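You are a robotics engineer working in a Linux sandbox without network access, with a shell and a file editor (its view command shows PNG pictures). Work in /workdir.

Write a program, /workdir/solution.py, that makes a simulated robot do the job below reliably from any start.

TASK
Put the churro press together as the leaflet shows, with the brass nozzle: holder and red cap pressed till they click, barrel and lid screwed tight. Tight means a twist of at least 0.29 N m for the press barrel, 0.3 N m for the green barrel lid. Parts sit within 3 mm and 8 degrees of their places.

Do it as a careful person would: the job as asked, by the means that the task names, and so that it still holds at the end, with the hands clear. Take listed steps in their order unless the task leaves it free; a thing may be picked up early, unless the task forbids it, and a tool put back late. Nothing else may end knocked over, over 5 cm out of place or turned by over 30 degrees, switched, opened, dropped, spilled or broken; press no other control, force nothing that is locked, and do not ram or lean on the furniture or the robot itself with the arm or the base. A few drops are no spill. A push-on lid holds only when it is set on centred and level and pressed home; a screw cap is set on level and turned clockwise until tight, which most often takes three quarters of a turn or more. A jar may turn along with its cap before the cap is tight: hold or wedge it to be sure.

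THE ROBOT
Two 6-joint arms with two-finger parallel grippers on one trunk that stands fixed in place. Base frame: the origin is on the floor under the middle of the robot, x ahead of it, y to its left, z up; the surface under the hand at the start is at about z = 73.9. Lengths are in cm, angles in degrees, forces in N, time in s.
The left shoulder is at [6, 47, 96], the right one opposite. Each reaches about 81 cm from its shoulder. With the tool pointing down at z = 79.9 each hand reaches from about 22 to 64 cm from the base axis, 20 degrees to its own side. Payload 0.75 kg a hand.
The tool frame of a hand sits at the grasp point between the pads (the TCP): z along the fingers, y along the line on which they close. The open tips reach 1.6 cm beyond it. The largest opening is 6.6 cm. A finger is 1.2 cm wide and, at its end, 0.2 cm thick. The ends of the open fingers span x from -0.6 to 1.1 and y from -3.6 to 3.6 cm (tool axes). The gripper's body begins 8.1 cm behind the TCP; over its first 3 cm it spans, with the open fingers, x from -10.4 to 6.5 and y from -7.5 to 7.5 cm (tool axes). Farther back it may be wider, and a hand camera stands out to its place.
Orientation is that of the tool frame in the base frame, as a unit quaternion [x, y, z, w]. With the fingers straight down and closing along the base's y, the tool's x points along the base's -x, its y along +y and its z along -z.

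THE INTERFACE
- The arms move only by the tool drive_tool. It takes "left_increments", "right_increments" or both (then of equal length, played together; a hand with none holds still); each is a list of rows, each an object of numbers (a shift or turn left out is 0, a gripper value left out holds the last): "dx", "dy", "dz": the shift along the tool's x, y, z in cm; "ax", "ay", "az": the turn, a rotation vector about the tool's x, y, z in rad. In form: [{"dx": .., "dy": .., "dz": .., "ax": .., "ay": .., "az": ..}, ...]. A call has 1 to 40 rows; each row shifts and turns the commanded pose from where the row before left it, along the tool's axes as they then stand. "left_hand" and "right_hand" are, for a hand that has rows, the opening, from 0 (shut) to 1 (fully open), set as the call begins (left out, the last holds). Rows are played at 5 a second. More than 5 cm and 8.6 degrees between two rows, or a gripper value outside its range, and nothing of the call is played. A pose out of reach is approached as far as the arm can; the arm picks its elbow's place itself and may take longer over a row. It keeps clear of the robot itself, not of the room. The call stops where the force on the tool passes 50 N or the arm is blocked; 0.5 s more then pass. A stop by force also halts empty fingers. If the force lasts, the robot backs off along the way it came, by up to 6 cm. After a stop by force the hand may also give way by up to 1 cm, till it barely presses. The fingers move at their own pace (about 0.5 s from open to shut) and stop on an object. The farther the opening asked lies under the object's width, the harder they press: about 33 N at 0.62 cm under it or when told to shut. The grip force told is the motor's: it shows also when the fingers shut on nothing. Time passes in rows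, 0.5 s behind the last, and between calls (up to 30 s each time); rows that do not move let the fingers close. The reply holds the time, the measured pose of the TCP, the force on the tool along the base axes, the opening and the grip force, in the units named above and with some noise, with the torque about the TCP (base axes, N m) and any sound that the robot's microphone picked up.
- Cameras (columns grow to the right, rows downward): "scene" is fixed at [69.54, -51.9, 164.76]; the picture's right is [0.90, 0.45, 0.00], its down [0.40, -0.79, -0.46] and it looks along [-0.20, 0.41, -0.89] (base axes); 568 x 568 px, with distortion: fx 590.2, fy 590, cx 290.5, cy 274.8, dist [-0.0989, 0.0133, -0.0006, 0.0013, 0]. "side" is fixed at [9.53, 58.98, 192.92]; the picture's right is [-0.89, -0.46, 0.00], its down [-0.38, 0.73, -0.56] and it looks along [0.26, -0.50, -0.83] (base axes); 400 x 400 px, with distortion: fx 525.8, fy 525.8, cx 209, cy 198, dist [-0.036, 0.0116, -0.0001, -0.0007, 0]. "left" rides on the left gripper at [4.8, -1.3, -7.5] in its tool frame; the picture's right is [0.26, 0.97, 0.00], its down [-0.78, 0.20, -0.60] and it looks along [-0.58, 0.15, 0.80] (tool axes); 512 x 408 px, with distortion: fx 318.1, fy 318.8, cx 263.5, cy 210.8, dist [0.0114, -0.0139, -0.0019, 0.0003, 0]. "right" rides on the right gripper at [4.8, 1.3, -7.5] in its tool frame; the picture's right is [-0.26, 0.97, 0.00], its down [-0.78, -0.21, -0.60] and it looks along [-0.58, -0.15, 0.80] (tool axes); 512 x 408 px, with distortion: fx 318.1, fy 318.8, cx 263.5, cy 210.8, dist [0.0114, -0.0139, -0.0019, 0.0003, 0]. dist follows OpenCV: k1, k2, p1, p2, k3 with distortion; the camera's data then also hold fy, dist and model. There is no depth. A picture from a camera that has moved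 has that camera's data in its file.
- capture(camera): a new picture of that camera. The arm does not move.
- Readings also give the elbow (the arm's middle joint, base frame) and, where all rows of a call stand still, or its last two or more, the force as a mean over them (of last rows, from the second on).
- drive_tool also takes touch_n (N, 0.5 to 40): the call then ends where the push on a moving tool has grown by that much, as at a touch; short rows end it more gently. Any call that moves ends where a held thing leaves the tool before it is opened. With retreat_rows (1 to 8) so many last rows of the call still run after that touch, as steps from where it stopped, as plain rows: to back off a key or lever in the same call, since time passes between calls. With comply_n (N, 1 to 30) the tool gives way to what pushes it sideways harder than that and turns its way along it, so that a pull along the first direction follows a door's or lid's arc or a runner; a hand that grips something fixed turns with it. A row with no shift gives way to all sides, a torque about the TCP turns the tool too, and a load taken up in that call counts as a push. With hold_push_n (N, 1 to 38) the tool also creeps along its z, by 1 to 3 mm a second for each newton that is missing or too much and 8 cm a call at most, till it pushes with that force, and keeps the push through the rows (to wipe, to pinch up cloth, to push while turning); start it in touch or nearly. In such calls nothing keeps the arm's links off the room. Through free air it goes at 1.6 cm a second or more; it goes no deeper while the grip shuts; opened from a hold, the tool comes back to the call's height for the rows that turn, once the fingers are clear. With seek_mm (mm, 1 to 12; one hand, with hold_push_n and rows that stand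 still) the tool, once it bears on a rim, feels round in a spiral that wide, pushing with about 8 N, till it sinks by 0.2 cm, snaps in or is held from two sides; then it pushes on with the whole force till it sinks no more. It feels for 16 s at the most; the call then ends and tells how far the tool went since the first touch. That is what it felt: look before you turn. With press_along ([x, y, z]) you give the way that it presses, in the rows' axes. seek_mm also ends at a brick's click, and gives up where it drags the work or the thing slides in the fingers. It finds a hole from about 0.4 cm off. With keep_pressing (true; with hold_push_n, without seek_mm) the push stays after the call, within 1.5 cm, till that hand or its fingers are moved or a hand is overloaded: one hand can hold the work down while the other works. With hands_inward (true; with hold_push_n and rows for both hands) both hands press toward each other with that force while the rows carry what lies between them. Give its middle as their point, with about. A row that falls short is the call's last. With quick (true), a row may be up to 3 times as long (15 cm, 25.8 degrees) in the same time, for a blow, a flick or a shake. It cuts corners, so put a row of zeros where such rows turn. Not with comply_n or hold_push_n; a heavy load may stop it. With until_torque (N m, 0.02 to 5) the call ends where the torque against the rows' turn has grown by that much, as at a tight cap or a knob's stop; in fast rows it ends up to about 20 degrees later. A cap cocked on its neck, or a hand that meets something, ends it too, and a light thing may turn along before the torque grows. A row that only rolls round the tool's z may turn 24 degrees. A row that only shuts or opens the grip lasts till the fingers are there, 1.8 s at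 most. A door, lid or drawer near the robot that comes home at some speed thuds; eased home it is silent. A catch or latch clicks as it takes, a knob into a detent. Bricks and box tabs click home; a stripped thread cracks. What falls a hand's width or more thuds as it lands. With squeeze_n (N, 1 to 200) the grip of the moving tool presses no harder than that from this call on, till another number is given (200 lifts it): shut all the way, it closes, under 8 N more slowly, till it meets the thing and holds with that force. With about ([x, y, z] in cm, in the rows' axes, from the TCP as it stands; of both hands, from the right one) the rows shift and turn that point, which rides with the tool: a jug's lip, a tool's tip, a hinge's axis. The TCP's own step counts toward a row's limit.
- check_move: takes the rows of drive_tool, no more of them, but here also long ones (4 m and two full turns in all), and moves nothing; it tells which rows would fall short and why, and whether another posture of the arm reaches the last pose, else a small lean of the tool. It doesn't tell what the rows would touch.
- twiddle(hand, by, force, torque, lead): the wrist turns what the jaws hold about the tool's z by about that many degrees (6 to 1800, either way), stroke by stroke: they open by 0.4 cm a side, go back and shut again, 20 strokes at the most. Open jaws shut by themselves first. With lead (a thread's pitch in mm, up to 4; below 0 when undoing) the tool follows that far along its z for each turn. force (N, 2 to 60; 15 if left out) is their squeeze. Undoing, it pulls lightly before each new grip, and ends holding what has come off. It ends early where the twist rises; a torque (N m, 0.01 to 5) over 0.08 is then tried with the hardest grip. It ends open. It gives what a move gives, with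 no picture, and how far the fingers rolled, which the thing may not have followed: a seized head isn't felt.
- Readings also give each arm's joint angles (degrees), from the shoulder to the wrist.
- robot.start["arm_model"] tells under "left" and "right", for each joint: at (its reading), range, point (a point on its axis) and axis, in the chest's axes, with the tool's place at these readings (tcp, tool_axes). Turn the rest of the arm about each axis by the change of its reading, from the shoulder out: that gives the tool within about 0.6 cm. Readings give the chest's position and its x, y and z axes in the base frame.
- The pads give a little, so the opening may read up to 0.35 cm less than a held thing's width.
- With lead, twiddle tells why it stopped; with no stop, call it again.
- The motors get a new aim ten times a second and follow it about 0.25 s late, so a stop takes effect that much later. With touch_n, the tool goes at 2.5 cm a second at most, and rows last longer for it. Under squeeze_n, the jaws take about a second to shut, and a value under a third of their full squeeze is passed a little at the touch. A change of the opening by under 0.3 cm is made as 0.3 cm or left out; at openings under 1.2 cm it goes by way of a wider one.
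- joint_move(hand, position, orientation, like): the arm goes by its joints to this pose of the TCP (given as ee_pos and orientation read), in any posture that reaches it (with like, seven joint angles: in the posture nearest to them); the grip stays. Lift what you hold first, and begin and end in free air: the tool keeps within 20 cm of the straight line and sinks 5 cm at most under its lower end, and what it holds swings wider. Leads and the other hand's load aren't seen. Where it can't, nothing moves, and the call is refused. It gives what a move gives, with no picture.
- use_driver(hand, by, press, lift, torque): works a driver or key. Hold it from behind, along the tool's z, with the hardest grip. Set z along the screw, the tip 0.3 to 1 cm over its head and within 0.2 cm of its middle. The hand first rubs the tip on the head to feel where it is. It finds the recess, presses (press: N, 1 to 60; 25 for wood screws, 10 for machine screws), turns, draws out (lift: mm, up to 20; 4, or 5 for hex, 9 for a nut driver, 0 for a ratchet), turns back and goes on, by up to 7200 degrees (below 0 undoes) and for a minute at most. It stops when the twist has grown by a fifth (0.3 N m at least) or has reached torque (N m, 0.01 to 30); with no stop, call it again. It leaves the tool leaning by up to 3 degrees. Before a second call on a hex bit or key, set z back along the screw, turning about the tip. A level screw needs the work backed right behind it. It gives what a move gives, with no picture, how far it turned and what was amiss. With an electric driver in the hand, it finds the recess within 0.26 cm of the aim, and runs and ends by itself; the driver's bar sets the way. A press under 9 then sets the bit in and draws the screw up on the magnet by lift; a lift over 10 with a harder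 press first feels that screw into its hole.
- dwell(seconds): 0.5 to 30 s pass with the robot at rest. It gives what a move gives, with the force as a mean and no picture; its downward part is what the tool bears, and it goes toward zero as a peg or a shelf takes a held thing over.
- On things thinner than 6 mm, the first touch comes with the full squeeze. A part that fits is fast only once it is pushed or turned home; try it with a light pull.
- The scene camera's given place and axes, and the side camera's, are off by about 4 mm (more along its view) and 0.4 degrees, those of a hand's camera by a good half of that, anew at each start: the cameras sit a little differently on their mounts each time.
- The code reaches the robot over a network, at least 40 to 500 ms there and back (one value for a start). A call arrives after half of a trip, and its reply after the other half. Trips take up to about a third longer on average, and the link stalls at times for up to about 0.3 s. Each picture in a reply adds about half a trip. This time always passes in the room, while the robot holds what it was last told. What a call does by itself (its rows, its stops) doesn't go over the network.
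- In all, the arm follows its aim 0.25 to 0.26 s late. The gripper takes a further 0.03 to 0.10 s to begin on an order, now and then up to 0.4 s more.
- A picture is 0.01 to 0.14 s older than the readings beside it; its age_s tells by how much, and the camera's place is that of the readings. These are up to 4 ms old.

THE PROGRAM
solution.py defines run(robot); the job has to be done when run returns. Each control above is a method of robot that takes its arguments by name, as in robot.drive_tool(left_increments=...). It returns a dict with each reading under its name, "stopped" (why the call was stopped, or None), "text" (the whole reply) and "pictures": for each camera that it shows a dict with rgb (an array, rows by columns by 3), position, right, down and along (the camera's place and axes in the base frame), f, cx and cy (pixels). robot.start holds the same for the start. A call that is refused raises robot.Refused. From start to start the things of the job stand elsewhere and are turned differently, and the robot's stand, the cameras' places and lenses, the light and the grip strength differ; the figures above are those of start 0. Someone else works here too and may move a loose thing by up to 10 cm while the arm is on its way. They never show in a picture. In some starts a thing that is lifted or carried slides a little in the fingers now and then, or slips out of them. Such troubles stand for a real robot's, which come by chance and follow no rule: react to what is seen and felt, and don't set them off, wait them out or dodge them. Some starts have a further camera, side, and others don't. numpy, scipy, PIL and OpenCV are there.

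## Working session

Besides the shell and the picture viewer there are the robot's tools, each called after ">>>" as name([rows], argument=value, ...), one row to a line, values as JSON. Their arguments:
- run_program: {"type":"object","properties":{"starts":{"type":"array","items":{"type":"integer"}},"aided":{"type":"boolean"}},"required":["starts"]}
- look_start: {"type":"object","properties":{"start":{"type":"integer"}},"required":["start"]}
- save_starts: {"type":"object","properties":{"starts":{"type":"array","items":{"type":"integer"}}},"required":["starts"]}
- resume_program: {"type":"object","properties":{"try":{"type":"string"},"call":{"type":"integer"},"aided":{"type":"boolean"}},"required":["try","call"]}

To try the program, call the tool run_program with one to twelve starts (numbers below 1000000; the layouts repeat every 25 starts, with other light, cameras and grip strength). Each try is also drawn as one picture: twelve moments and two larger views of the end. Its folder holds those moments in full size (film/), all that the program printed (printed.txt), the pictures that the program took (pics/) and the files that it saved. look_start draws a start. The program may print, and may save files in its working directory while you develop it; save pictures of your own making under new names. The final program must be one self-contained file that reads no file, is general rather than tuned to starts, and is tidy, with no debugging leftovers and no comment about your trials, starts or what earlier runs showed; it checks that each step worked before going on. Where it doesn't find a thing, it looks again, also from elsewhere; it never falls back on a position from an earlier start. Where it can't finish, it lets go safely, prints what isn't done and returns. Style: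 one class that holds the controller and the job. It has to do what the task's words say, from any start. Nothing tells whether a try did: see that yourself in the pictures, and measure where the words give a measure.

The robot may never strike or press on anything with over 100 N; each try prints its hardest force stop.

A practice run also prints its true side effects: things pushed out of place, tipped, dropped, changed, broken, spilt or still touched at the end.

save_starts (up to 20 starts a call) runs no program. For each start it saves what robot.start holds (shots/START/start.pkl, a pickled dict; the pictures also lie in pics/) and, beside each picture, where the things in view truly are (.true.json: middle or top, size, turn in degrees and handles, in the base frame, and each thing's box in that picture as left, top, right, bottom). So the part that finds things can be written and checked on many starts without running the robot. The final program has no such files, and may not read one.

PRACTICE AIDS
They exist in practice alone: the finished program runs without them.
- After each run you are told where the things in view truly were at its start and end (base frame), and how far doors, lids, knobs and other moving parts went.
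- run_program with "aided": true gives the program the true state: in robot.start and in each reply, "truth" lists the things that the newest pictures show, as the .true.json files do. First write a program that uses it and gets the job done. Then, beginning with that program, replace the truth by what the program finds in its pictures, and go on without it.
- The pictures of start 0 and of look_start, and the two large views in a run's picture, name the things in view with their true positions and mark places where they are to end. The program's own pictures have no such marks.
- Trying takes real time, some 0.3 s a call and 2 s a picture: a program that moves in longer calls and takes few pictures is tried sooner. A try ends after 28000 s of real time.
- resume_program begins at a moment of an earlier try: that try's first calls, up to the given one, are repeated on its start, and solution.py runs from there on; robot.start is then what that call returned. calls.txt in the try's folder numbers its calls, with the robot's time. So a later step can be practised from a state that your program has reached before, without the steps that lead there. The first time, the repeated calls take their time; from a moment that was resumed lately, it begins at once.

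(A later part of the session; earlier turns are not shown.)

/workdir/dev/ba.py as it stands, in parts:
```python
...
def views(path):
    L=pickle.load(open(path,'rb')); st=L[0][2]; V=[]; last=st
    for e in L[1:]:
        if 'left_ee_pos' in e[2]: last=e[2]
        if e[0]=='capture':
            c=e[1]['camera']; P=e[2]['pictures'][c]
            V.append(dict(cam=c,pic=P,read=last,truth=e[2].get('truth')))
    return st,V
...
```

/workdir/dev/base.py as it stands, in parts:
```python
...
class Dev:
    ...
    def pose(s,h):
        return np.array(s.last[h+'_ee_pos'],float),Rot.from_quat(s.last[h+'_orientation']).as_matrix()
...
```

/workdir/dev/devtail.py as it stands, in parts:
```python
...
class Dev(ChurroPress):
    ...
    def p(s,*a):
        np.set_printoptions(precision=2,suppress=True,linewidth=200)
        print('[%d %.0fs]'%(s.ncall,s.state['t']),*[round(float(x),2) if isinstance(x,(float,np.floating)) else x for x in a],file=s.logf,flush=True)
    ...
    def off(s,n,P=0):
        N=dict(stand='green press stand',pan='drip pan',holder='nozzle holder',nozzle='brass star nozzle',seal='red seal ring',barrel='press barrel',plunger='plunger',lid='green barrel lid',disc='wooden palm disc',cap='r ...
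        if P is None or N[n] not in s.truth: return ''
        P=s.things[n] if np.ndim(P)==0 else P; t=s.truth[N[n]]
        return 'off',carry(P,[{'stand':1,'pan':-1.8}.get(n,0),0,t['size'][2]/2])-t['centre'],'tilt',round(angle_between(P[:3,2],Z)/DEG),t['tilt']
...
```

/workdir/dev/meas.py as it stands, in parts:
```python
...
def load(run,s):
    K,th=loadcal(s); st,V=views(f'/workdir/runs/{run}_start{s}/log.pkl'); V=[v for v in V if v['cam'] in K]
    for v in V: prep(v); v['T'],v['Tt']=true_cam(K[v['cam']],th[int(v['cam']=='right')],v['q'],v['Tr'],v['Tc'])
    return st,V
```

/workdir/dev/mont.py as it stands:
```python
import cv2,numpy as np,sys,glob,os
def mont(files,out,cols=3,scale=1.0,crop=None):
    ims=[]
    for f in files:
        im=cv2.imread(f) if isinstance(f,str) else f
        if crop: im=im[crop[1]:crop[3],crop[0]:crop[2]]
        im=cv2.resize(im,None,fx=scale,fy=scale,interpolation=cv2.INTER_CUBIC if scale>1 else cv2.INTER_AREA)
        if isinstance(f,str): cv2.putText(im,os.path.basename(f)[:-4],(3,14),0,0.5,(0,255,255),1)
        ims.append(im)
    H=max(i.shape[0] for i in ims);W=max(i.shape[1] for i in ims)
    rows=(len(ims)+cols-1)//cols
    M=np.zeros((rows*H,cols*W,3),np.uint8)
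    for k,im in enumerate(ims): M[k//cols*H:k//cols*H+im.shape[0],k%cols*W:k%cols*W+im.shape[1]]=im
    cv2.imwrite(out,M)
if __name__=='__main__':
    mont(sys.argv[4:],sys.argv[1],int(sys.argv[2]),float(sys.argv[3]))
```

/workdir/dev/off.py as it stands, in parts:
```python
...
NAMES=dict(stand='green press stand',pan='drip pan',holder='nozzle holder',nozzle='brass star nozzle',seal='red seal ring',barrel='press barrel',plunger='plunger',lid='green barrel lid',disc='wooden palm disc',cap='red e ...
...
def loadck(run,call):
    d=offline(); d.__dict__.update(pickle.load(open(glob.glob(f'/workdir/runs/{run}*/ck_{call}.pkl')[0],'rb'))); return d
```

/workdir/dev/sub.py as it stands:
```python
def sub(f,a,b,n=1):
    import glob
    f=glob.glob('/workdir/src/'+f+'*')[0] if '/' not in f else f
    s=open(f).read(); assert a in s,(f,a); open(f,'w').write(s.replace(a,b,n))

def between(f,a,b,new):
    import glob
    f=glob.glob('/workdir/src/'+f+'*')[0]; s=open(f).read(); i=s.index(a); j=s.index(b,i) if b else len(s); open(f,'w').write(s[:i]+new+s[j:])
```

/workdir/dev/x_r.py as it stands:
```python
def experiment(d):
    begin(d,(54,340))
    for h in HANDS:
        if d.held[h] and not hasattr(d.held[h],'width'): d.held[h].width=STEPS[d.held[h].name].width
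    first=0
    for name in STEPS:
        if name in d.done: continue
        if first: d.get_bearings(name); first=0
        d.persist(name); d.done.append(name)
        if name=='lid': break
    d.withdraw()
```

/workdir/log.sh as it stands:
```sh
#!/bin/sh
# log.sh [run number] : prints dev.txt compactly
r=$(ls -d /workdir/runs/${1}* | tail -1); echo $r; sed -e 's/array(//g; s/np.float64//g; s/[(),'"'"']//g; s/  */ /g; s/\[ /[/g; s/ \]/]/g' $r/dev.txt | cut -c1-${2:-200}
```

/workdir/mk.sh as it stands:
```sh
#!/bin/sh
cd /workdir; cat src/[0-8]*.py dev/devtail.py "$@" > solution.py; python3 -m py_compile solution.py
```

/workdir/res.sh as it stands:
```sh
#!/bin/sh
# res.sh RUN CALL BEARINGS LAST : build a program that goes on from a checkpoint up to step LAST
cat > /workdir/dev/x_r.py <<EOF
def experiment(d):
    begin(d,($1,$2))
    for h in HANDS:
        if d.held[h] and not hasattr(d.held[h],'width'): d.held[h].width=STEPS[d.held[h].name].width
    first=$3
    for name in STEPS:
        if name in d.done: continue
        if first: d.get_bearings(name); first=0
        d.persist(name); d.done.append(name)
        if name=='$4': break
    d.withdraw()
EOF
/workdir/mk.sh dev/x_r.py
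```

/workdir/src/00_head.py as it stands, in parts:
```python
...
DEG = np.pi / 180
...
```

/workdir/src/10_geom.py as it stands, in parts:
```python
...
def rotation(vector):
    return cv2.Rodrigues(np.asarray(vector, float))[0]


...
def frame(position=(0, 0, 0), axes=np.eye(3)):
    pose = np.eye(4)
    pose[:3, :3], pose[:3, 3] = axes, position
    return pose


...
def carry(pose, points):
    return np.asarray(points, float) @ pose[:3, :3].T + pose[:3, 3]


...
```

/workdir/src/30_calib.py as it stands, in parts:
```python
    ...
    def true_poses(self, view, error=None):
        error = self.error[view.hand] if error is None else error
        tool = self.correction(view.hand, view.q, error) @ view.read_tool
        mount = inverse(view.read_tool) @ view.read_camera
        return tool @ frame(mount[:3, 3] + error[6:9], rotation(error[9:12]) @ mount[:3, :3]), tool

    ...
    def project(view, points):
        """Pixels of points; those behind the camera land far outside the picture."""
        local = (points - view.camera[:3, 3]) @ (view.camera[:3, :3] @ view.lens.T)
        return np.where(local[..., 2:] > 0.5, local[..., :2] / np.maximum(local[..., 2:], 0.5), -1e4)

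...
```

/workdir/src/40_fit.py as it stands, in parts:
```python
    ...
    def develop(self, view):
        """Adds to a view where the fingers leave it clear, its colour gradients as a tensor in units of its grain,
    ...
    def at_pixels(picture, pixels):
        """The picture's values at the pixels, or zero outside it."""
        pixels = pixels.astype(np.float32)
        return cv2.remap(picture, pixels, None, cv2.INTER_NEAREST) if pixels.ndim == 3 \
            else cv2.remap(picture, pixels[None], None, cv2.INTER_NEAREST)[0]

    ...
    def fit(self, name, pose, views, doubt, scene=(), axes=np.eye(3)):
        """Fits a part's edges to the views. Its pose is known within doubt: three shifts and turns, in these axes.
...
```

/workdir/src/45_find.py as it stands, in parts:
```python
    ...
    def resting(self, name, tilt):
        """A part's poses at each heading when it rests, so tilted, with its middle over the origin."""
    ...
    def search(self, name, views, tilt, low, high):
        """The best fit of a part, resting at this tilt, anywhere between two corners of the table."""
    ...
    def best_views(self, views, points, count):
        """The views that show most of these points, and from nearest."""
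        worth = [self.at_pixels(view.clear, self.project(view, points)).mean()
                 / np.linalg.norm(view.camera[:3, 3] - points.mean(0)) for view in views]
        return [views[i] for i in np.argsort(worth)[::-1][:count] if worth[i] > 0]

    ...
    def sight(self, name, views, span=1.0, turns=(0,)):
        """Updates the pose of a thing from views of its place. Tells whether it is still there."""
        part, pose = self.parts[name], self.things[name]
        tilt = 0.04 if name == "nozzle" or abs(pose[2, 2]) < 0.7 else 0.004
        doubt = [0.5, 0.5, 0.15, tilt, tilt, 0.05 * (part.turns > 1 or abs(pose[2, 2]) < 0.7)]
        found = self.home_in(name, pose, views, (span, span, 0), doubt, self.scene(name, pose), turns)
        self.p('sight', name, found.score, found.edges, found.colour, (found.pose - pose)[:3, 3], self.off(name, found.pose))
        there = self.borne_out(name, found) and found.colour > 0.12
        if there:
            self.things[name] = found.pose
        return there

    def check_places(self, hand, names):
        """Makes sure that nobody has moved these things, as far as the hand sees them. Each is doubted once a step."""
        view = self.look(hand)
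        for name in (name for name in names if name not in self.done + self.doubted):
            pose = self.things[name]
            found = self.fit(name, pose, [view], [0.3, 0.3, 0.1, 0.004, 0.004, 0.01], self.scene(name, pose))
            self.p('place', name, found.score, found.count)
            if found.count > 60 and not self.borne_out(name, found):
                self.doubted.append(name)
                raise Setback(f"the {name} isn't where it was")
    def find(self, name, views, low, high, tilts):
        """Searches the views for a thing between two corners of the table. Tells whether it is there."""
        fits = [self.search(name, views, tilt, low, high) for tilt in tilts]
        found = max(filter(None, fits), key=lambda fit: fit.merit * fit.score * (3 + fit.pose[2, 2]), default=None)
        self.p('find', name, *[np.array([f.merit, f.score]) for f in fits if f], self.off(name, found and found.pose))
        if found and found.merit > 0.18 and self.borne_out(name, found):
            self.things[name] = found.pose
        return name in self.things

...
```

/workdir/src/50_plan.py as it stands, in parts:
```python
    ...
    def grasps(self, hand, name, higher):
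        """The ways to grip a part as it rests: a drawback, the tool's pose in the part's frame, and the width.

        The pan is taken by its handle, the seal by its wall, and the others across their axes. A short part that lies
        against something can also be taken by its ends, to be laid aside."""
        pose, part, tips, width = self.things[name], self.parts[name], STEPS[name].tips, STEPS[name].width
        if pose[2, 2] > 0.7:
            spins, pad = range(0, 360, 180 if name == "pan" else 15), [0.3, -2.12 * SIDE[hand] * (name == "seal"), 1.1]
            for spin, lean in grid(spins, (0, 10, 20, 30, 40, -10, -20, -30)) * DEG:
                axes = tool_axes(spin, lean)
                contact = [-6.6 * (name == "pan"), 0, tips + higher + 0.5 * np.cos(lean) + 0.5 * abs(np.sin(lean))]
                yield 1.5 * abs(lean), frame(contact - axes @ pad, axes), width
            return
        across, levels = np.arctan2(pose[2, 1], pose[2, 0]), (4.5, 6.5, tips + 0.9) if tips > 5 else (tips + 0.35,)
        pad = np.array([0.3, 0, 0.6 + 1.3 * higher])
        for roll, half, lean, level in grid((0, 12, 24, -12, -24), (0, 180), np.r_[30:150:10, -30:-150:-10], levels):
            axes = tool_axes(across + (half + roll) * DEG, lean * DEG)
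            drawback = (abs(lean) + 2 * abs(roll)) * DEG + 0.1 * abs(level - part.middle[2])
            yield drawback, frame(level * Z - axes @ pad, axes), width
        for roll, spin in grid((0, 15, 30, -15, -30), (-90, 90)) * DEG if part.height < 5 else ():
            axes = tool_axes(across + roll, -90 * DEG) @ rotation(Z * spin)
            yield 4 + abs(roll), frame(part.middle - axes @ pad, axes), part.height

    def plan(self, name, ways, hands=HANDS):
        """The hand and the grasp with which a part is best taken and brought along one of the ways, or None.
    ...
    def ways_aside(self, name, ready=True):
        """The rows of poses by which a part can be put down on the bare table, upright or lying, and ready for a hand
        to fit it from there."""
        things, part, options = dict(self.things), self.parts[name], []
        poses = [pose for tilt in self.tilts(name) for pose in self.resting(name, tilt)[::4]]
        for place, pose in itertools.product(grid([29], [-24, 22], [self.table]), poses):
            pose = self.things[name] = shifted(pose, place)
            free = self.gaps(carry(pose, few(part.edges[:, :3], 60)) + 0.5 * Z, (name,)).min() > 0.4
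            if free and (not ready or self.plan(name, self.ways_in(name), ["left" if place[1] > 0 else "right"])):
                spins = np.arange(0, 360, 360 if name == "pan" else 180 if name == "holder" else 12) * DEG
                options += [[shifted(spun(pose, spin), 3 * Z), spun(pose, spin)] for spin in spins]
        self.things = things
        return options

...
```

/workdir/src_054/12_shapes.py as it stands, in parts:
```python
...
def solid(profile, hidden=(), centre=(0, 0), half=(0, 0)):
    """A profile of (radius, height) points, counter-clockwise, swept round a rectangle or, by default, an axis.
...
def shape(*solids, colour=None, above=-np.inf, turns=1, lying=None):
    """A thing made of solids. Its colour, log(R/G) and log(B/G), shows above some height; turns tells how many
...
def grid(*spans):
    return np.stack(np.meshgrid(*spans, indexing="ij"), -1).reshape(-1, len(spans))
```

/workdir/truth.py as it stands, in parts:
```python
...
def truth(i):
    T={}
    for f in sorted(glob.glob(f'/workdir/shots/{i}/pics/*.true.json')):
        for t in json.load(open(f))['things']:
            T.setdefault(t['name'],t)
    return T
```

```bash
cd /workdir && cat > dev/bore.py <<'EOF'
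exec(open('/workdir/dev/off.py').read())
import re,time
name='cap'; res={}
for run in sorted(sum((glob.glob(f'/workdir/runs/{a}*/views.pkl') for a in sys.argv[1:]),[])):
    run=run[:-10]; V,M=pickle.load(open(run+'/views.pkl','rb')); cks=sorted(int(f.split('_')[-1][:-4]) for f in glob.glob(run+'/ck_*')); seen={}
    for m in re.finditer(r'\[(\d+) \d+s\] find stand',open(run+'/dev.txt').read()):
        n=int(m[1]); views=[v for v in V if v.n<=n][-18:]; ck=[c for c in cks if c>=n] or cks[-1:]
        d=loadck(run.split('/')[-1],ck[0]); t=views[-1].truth[NAMES[name]]
        if name in d.done or np.linalg.norm(seen.get(name,0)-np.array(t['centre']))<1 and t['tilt']<20: continue
        seen[name]=np.array(t['centre'])
        for v in views: v.camera,v.tool=d.true_poses(v); d.develop(v)
        d.parts['bore']=shape(solid([(0.4,0)],[(1.1,0),(1.1,1.6),(0.4,1.6)]))
        d.things.pop(name,None); c=np.array(t['centre'][:2])
        f=d.search(name,views,90*(70<t['tilt']<110),c-4,c+3); near=d.best_views(views,carry(f.pose,d.parts[name].spots),8)
        F=[d.fit('bore',p,near,[.1,.1,.3,0,0,0]) for p in (f.pose,f.pose@frame(1.3*Z,rotation(np.pi*Y)))]
        res.setdefault(t['tilt'],[]).append(f'{F[0].score:.2f}/{F[1].score:.2f}')
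for k,v in res.items(): print(k,' '.join(v))
EOF
python3 dev/bore.py 057 056 054 & python3 dev/bore.py 046 045 040; wait
```

```text
0 0.00/0.43 0.00/0.44 0.00/0.34 0.00/0.29 0.00/0.22 0.00/0.26 0.00/0.43 0.00/0.27 0.00/0.35 0.00/0.26 0.00/0.30 0.00/0.38 0.00/0.46 0.00/0.40 0.00/0.27 0.00/0.36 0.00/0.41 0.00/0.36 0.00/0.24 0.00/0.36
0 0.00/0.25 0.00/0.43 0.00/0.20 0.00/0.41 0.00/0.30 0.00/0.16 0.00/0.46 0.00/0.30 0.00/0.42 0.00/0.46 0.00/0.25 0.00/0.40 0.00/0.29 0.00/0.26 0.00/0.35
180 0.00/0.69 0.00/0.58 0.00/0.59
90 0.45/0.64
```

```bash
cd /workdir && python3 - <<'EOF'
exec(open('/workdir/dev/sub.py').read())
sub('/workdir/dev/bore.py',"""        F=[d.fit('bore',p,near,[.1,.1,.3,0,0,0]) for p in (f.pose,f.pose@frame(1.3*Z,rotation(np.pi*Y)))]
        res.setdefault(t['tilt'],[]).append(f'{F[0].score:.2f}/{F[1].score:.2f}')
""","""        points=carry(f.pose,grid((0,-0.6,0.6),(0,-0.6,0.6),[1.3]))
        reds=np.array([d.at_pixels(v.rgb,d.project(v,points))[:,0] for v in d.best_views(views,points,5)])
        res.setdefault(t['tilt'],[]).append(f'{np.median(reds[:,0]/np.median(reds,1)):.2f}'+(str(carry(f.pose,.5*Z)-t['centre']) if t['tilt']>100 else ''))
""")
EOF
python3 dev/bore.py 057 056 054 & python3 dev/bore.py 046 045 040; wait; ./log.sh 057_start112 | grep -E "find (disc|right)" | tail -3
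```

```text
0 nan nan 1.10 1.10 1.05 1.12 1.06 1.06 1.09 1.07 1.10 1.11 nan 1.09 1.08 1.07 1.16 1.04 1.09 1.05
0 1.08 1.04 1.07 nan 1.10 1.04 1.17 1.11 1.14 1.12 1.09 1.10 1.06 1.12 1.11
180 0.17[ 0.34  0.25 -0.56] 0.77[ 0.2   0.34 -0.48] 0.15[ 0.21  0.29 -0.46]
90 1.00
[1908 3371s] find right_tray [0.78 0.73] off [0.37 0.27 -0.61] tilt 0 0
[2109 3696s] find right_tray [0.78 0.71] off [0.39 0.3 -0.66] tilt 1 0
[2321 4033s] find right_tray [0.78 0.73] off [0.31 0.27 -0.63] tilt 0 0/workdir/dev/bore.py:17: RuntimeWarning: invalid value encountered in divide
  res.setdefault(t['tilt'],[]).append(f'{np.median(reds[:,0]/np.median(reds,1)):.2f}'+(str(carry(f.pose,.5*Z)-t['centre']) if t['tilt']>100 else ''))
/workdir/dev/bore.py:17: RuntimeWarning: invalid value encountered in divide
  res.setdefault(t['tilt'],[]).append(f'{np.median(reds[:,0]/np.median(reds,1)):.2f}'+(str(carry(f.pose,.5*Z)-t['centre']) if t['tilt']>100 else ''))
```

```bash
cd /workdir && python3 - <<'EOF'
exec(open('/workdir/dev/sub.py').read())
sub('45',"""            self.things[name] = found.pose
        return name in self.things
""",'''            self.things[name] = found.pose
            if name == "cap" and found.pose[2, 2] > 0.7 and self.shows_bore(found.pose, views):
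                self.things[name] = found.pose @ frame(1.2 * Z, rotation(np.pi * Y))
        return name in self.things

    def shows_bore(self, pose, views):
        """Whether the cap stands on its head. Its outline hardly tells, but its upper end is then dark in the middle."""
        points = carry(pose, grid((0, -0.6, 0.6), (0, -0.6, 0.6), [1.3]))
        reds = np.array([self.at_pixels(view.rgb, self.project(view, points))[:, 0] + 1.0
                         for view in self.best_views(views, points, 5)])
        return np.median(reds[:, 0] / np.median(reds, axis=1)) < 0.88
''')
sub('50',"""        if pose[2, 2] > 0.7:
""","""        if abs(pose[2, 2]) > 0.7:
            flip = frame() if pose[2, 2] > 0 else frame(part.height * Z, rotation(np.pi * Y))
""")
sub('50',"""frame(contact - axes @ pad, axes), width""","""flip @ frame(contact - axes @ pad, axes), width""")
EOF
ls runs/057_start112 | grep ck_ | tr '\n' ' '; python3 - <<'EOF'
exec(open('/workdir/dev/off.py').read())
import time
ck=[c for c in sorted(int(f.split('_')[-1][:-4]) for f in glob.glob('runs/057_start112/ck_*')) if c>1908][0]
d=loadck('057_start112',ck); d.things['cap']=d.things['cap']@frame(1.2*Z,rotation(np.pi*Y))
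for ly in (90,100,105,110):
    d.parts['cap'].lying=ly; t=time.time()
    A=d.ways_aside('cap'); p=d.plan('cap',A); print(ly,len(A),p and (p.cost,np.arccos(-p.grasp[2,2])/DEG),time.time()-t)
EOF
```

```text
ck_1009.pkl ck_1069.pkl ck_110.pkl ck_1305.pkl ck_1322.pkl ck_1382.pkl ck_1431.pkl ck_1450.pkl ck_1510.pkl ck_170.pkl ck_1720.pkl ck_1738.pkl ck_1798.pkl ck_1841.pkl ck_1861.pkl ck_1921.pkl ck_2053.pkl ck_2122.pkl ck_2265.pkl ck_2334.pkl ck_2337.pkl ck_254.pkl ck_272.pkl ck_358.pkl ck_422.pkl ck_443.pkl ck_503.pkl ck_647.pkl ck_715.pkl ck_859.pkl ck_877.pkl ck_937.pkl ck_94.pkl ck_991.pkl 90 540 None 94.8142740726471
100 450 (np.float64(4.090056795881163), np.float64(140.0)) 111.78322196006775
105 420 (np.float64(3.90920539948851), np.float64(150.0)) 111.54178380966187
110 360 (np.float64(3.7671421496369257), np.float64(150.0)) 114.0729489326477
```

```bash
cd /workdir && python3 - <<'EOF'
exec(open('/workdir/dev/sub.py').read())
sub('50','''        to fit it from there."""
        things, part, options = dict(self.things), self.parts[name], []
        poses = [pose for tilt in self.tilts(name) for pose in self.resting(name, tilt)[::4]]
''','''        to fit it from there. What stands on its head is tipped as far as the hand can lean, and left to lie down."""
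        things, part, options = dict(self.things), self.parts[name], []
        tilts = [100] if things.get(name, frame())[2, 2] < -0.7 else self.tilts(name)
        poses = [pose for tilt in tilts for pose in self.resting(name, tilt)[::4]]
''')
EOF
sed -i 's/^    first=\$3/    first=$3; d.aim_anew()/' res.sh; ./res.sh 57 1861 1 cap
```

```text
(no output)
```

>>> resume_program(try="057_start112", call=1861, aided=true)

```text
start 112: the program ran to its end; ended at 3659 s after 163 calls; force stops 0; side effects: cp lid was dropped, not set down; cp star was dropped, not set down; cp barrel was dropped, not set down; picture: runs/058_start112/film.png
truly, at the start (base frame, cm): green press stand middle [50.8, 2.5, 78.9], turned -87.0 degrees; drip pan middle [51.3, 35.3, 76.5], turned -87.0 degrees; brass star nozzle middle [54.6, 13.9, 76.9], turned 8.0 degrees; red seal ring middle [43.0, 29.8, 75.6], turned -87.0 degrees; plunger middle [53.2, -18.6, 82.0], turned -170.0 degrees; wooden palm disc middle [56.3, -29.3, 75.9], turned -46.0 degrees; nozzle holder middle [45.1, -10.3, 76.8], turned -163.0 degrees; press barrel middle [57.2, -11.3, 80.9], turned -87.0 degrees; green barrel lid middle [46.6, -27.8, 76.2], turned -161.0 degrees; red end cap middle [39.0, -16.3, 75.3], turned -9.0 degrees; plain steel nozzle middle [47.2, 21.8, 77.7], turned -87.0 degrees; nozzle tray middle [49.9, 28.4, 76.8], turned -87.0 degrees; plunger tray middle [52.1, -21.0, 75.1], turned -87.0 degrees
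truly, at the end (base frame, cm): green press stand middle [30.4, -3.3, 78.9], turned -89.0 degrees; drip pan middle [26.6, -3.4, 77.5], turned -89.0 degrees; brass star nozzle middle [29.4, -3.2, 83.3], turned -26.0 degrees; red seal ring middle [29.3, -3.3, 85.2], turned -61.0 degrees; plunger middle [29.4, -3.3, 92.5], turned -138.0 degrees; wooden palm disc middle [29.3, -3.3, 97.6], turned -1.0 degrees; nozzle holder middle [29.4, -3.3, 83.0], turned -90.0 degrees; press barrel middle [29.4, -3.3, 89.2], turned 55.0 degrees; green barrel lid middle [29.4, -3.3, 94.8], turned -122.0 degrees; red end cap middle [29.3, -3.3, 99.2], turned -95.0 degrees; plain steel nozzle middle [47.2, 21.8, 77.7], turned -87.0 degrees; nozzle tray middle [49.9, 28.4, 76.8], turned -87.0 degrees; plunger tray middle [52.1, -21.0, 75.1], turned -87.0 degrees
truly, parts that move: front door latch bolt slides from 0 (shut) to 13 (open) mm: -0 at the start, -0 to -0 on the way, -0 at the end
```

```bash
cd /workdir && ./log.sh 058_start112 170 | grep -v -E " (place|lean) |find (stand|left|right|steel)|sight stand"; ./res.sh 57 548 1 nozzle
```

```text
/workdir/runs/058_start112
[1910 3373s] find cap [0.53 0.59] [0.39 0.46] off [0.3 0.24 -0.34] tilt 0 180
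[1923 3422s] CHECKPOINT cap
[1931 3467s] sight cap 0.74 0.44 0.62 [0.12 -0.09 -0.05] off [0.41 0.15 -0.79] tilt 180 180
[1931 3467s] TAKE cap right 140.0 3.35 4.03
[1938 3508s] width 2.04 30.2 [-0.11 0.02 0.02]
[1940 3509s] load cap 0.68 0.72 [-0.17 -0.13 -0.02] [-0.03 -1.1 0.] off [0.54 0.15 -0.71] tilt 178 179
[1942 3517s] load cap 0.71 0.78 [-0.01 -0.05 -0.] [0.03 0.53 0.] off [0.21 0.36 -0.98] tilt 99 98
[1957 3540s] find cap [0.38 0.48] [0.45 0.57] off [0.26 0.33 -0.56] tilt 91 90
[1963 3556s] sight cap 0.48 0.37 0.77 [0.16 0.02 0.] off [0.42 0.36 -0.58] tilt 93 90
[1968 3569s] sight cap 0.72 0.37 0.73 [-0.25 -0.17 -0.17] off [0.15 0.17 -0.74] tilt 92 90
[1968 3569s] TAKE cap right 70.0 3.35 7.11
[1970 3572s] sight cap 0.7 0.52 0.8 [0.04 -0.03 -0.07] off [0.17 0.12 -0.83] tilt 94 90
[1976 3581s] width 2.04 30.2 [-0.07 -0.05 -0.06]
[1978 3583s] load cap 0.65 0.76 [-0.19 -0.15 -0.] [0.01 -0.44 0.] off [0.42 0.06 -0.76] tilt 94 89
[1982 3593s] load cap 0.51 0.73 [0.31 0.07 -0.28] [-0.01 0.75 -0.] off [0.22 0.6 -0.7] tilt 1 5
[1982 3593s] lineup 0.45 20 [-0. -0.02]
[1991 3601s] lower -0.01 believed [0.01 -0.03 24.19] [-0.36 -0.13] [0.7 1. 3.3] true [-0.1 -0.08 24.25] -1.0 5
[2002 3622s] inspect cap 3 0.69 0.68 [-0. 0.02 0.29] [-0.12 -0.18] true [-0.1 0.02 24.05] -6.0 0
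[2012 3636s] >> drive_tool {} [heard: snap]
[2012 3636s] push right 12 [0.02 0.06 -0.05] [2.1 5.5 13.7] [-0.14 0.18 -0.02]
[2021 3652s] inspect cap 3 0.65 0.66 [0. 0.02 0.14] [-0.1 -0.27] true [-0.1 0.02 23.85] -6.0 0
```

```bash
cd /workdir && python3 - <<'EOF'
exec(open('/workdir/dev/sub.py').read())
sub('45',"fit.merit * fit.score * (3 + fit.pose[2, 2]), default","fit.merit * fit.score, default")
EOF
./res.sh 57 548 1 nozzle; ls runs | tail -2
```

```text
057_start123
058_start112
```

>>> resume_program(try="057_start107", call=548, aided=true)

```text
start 107: the program ran to its end; ended at 1329 s after 109 calls; force stops 0; side effects: none; picture: runs/059_start107/film.png
truly, at the start (base frame, cm): green press stand middle [49.9, 10.4, 78.6], turned -92.0 degrees; drip pan middle [49.5, 41.6, 76.2], turned -176.0 degrees; brass star nozzle middle [52.5, 29.7, 77.4], turned -87.0 degrees; red seal ring middle [39.6, 44.2, 75.3], turned 52.0 degrees; plunger middle [54.1, -13.6, 81.7], turned -88.0 degrees; wooden palm disc middle [50.3, -24.8, 75.6], turned -157.0 degrees; nozzle holder middle [42.8, -5.0, 76.5], turned -88.0 degrees; press barrel middle [53.8, -4.6, 80.6], turned -88.0 degrees; green barrel lid middle [44.2, -14.4, 75.9], turned -178.0 degrees; red end cap middle [39.5, -21.2, 75.6], turned 176.0 degrees; plunger tray middle [48.6, -14.3, 74.8], turned -88.0 degrees; plain steel nozzle middle [44.5, 29.2, 77.4], turned -87.0 degrees; nozzle tray middle [47.1, 35.9, 76.5], turned -87.0 degrees
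truly, at the end (base frame, cm): green press stand middle [29.5, 0.2, 78.6], turned -87.0 degrees; drip pan middle [25.7, -0.1, 77.2], turned -88.0 degrees; brass star nozzle middle [28.5, 0.1, 83.0], turned -132.0 degrees; red seal ring middle [39.9, 44.0, 75.3], turned 52.0 degrees; plunger middle [56.9, -16.2, 81.7], turned -74.0 degrees; wooden palm disc middle [55.8, -28.0, 75.6], turned -143.0 degrees; nozzle holder middle [28.5, 0.2, 82.7], turned -88.0 degrees; press barrel middle [54.3, -7.6, 80.6], turned -73.0 degrees; green barrel lid middle [47.5, -19.4, 75.9], turned -164.0 degrees; red end cap middle [44.6, -27.1, 75.6], turned -170.0 degrees; plain steel nozzle middle [44.8, 29.2, 77.4], turned -86.0 degrees; nozzle tray middle [47.4, 35.8, 76.5], turned -87.0 degrees; plunger tray middle [51.8, -18.3, 74.8], turned -73.0 degrees; red napkin middle [60.3, -41.4, 76.8], its own corners [[51.6, -35.6, 74.3], [52.9, -46.0, 74.3], [60.7, -51.1, 72.1], [70.8, -33.3, 74.3]], 29% lying open
truly, parts that move: front door knob turns from 0 (shut) to 55 (open) degrees: -0 at the start, -0 to -0 on the way, -0 at the end
```

```bash
cd /workdir && cat final.sh && cat mk.sh && wc -l src/* && ls runs | tail -5
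```

```text
#!/bin/sh
# builds the tidy program
cd /workdir
(cat src/[0-8]*.py | grep -v -E '^\s*self\.p\(|# dev$'; printf '\n\ndef run(robot):\n    ChurroPress(robot).run()\n') > solution.py
python3 -m py_compile solution.py && wc -l solution.py && awk '{ if (length>m) m=length } END {print "longest", m}' solution.py
python3 -m pyflakes solution.py 2>/dev/null
#!/bin/sh
cd /workdir; cat src/[0-8]*.py dev/devtail.py "$@" > solution.py; python3 -m py_compile solution.py
   48 src/00_head.py
   77 src/10_geom.py
   85 src/12_shapes.py
   66 src/14_parts.py
  244 src/20_arm.py
  152 src/30_calib.py
  130 src/40_fit.py
  186 src/45_find.py
  219 src/50_plan.py
  472 src/60_job.py
 1679 total
057_start111
057_start112
057_start123
058_start112
059_start107
```

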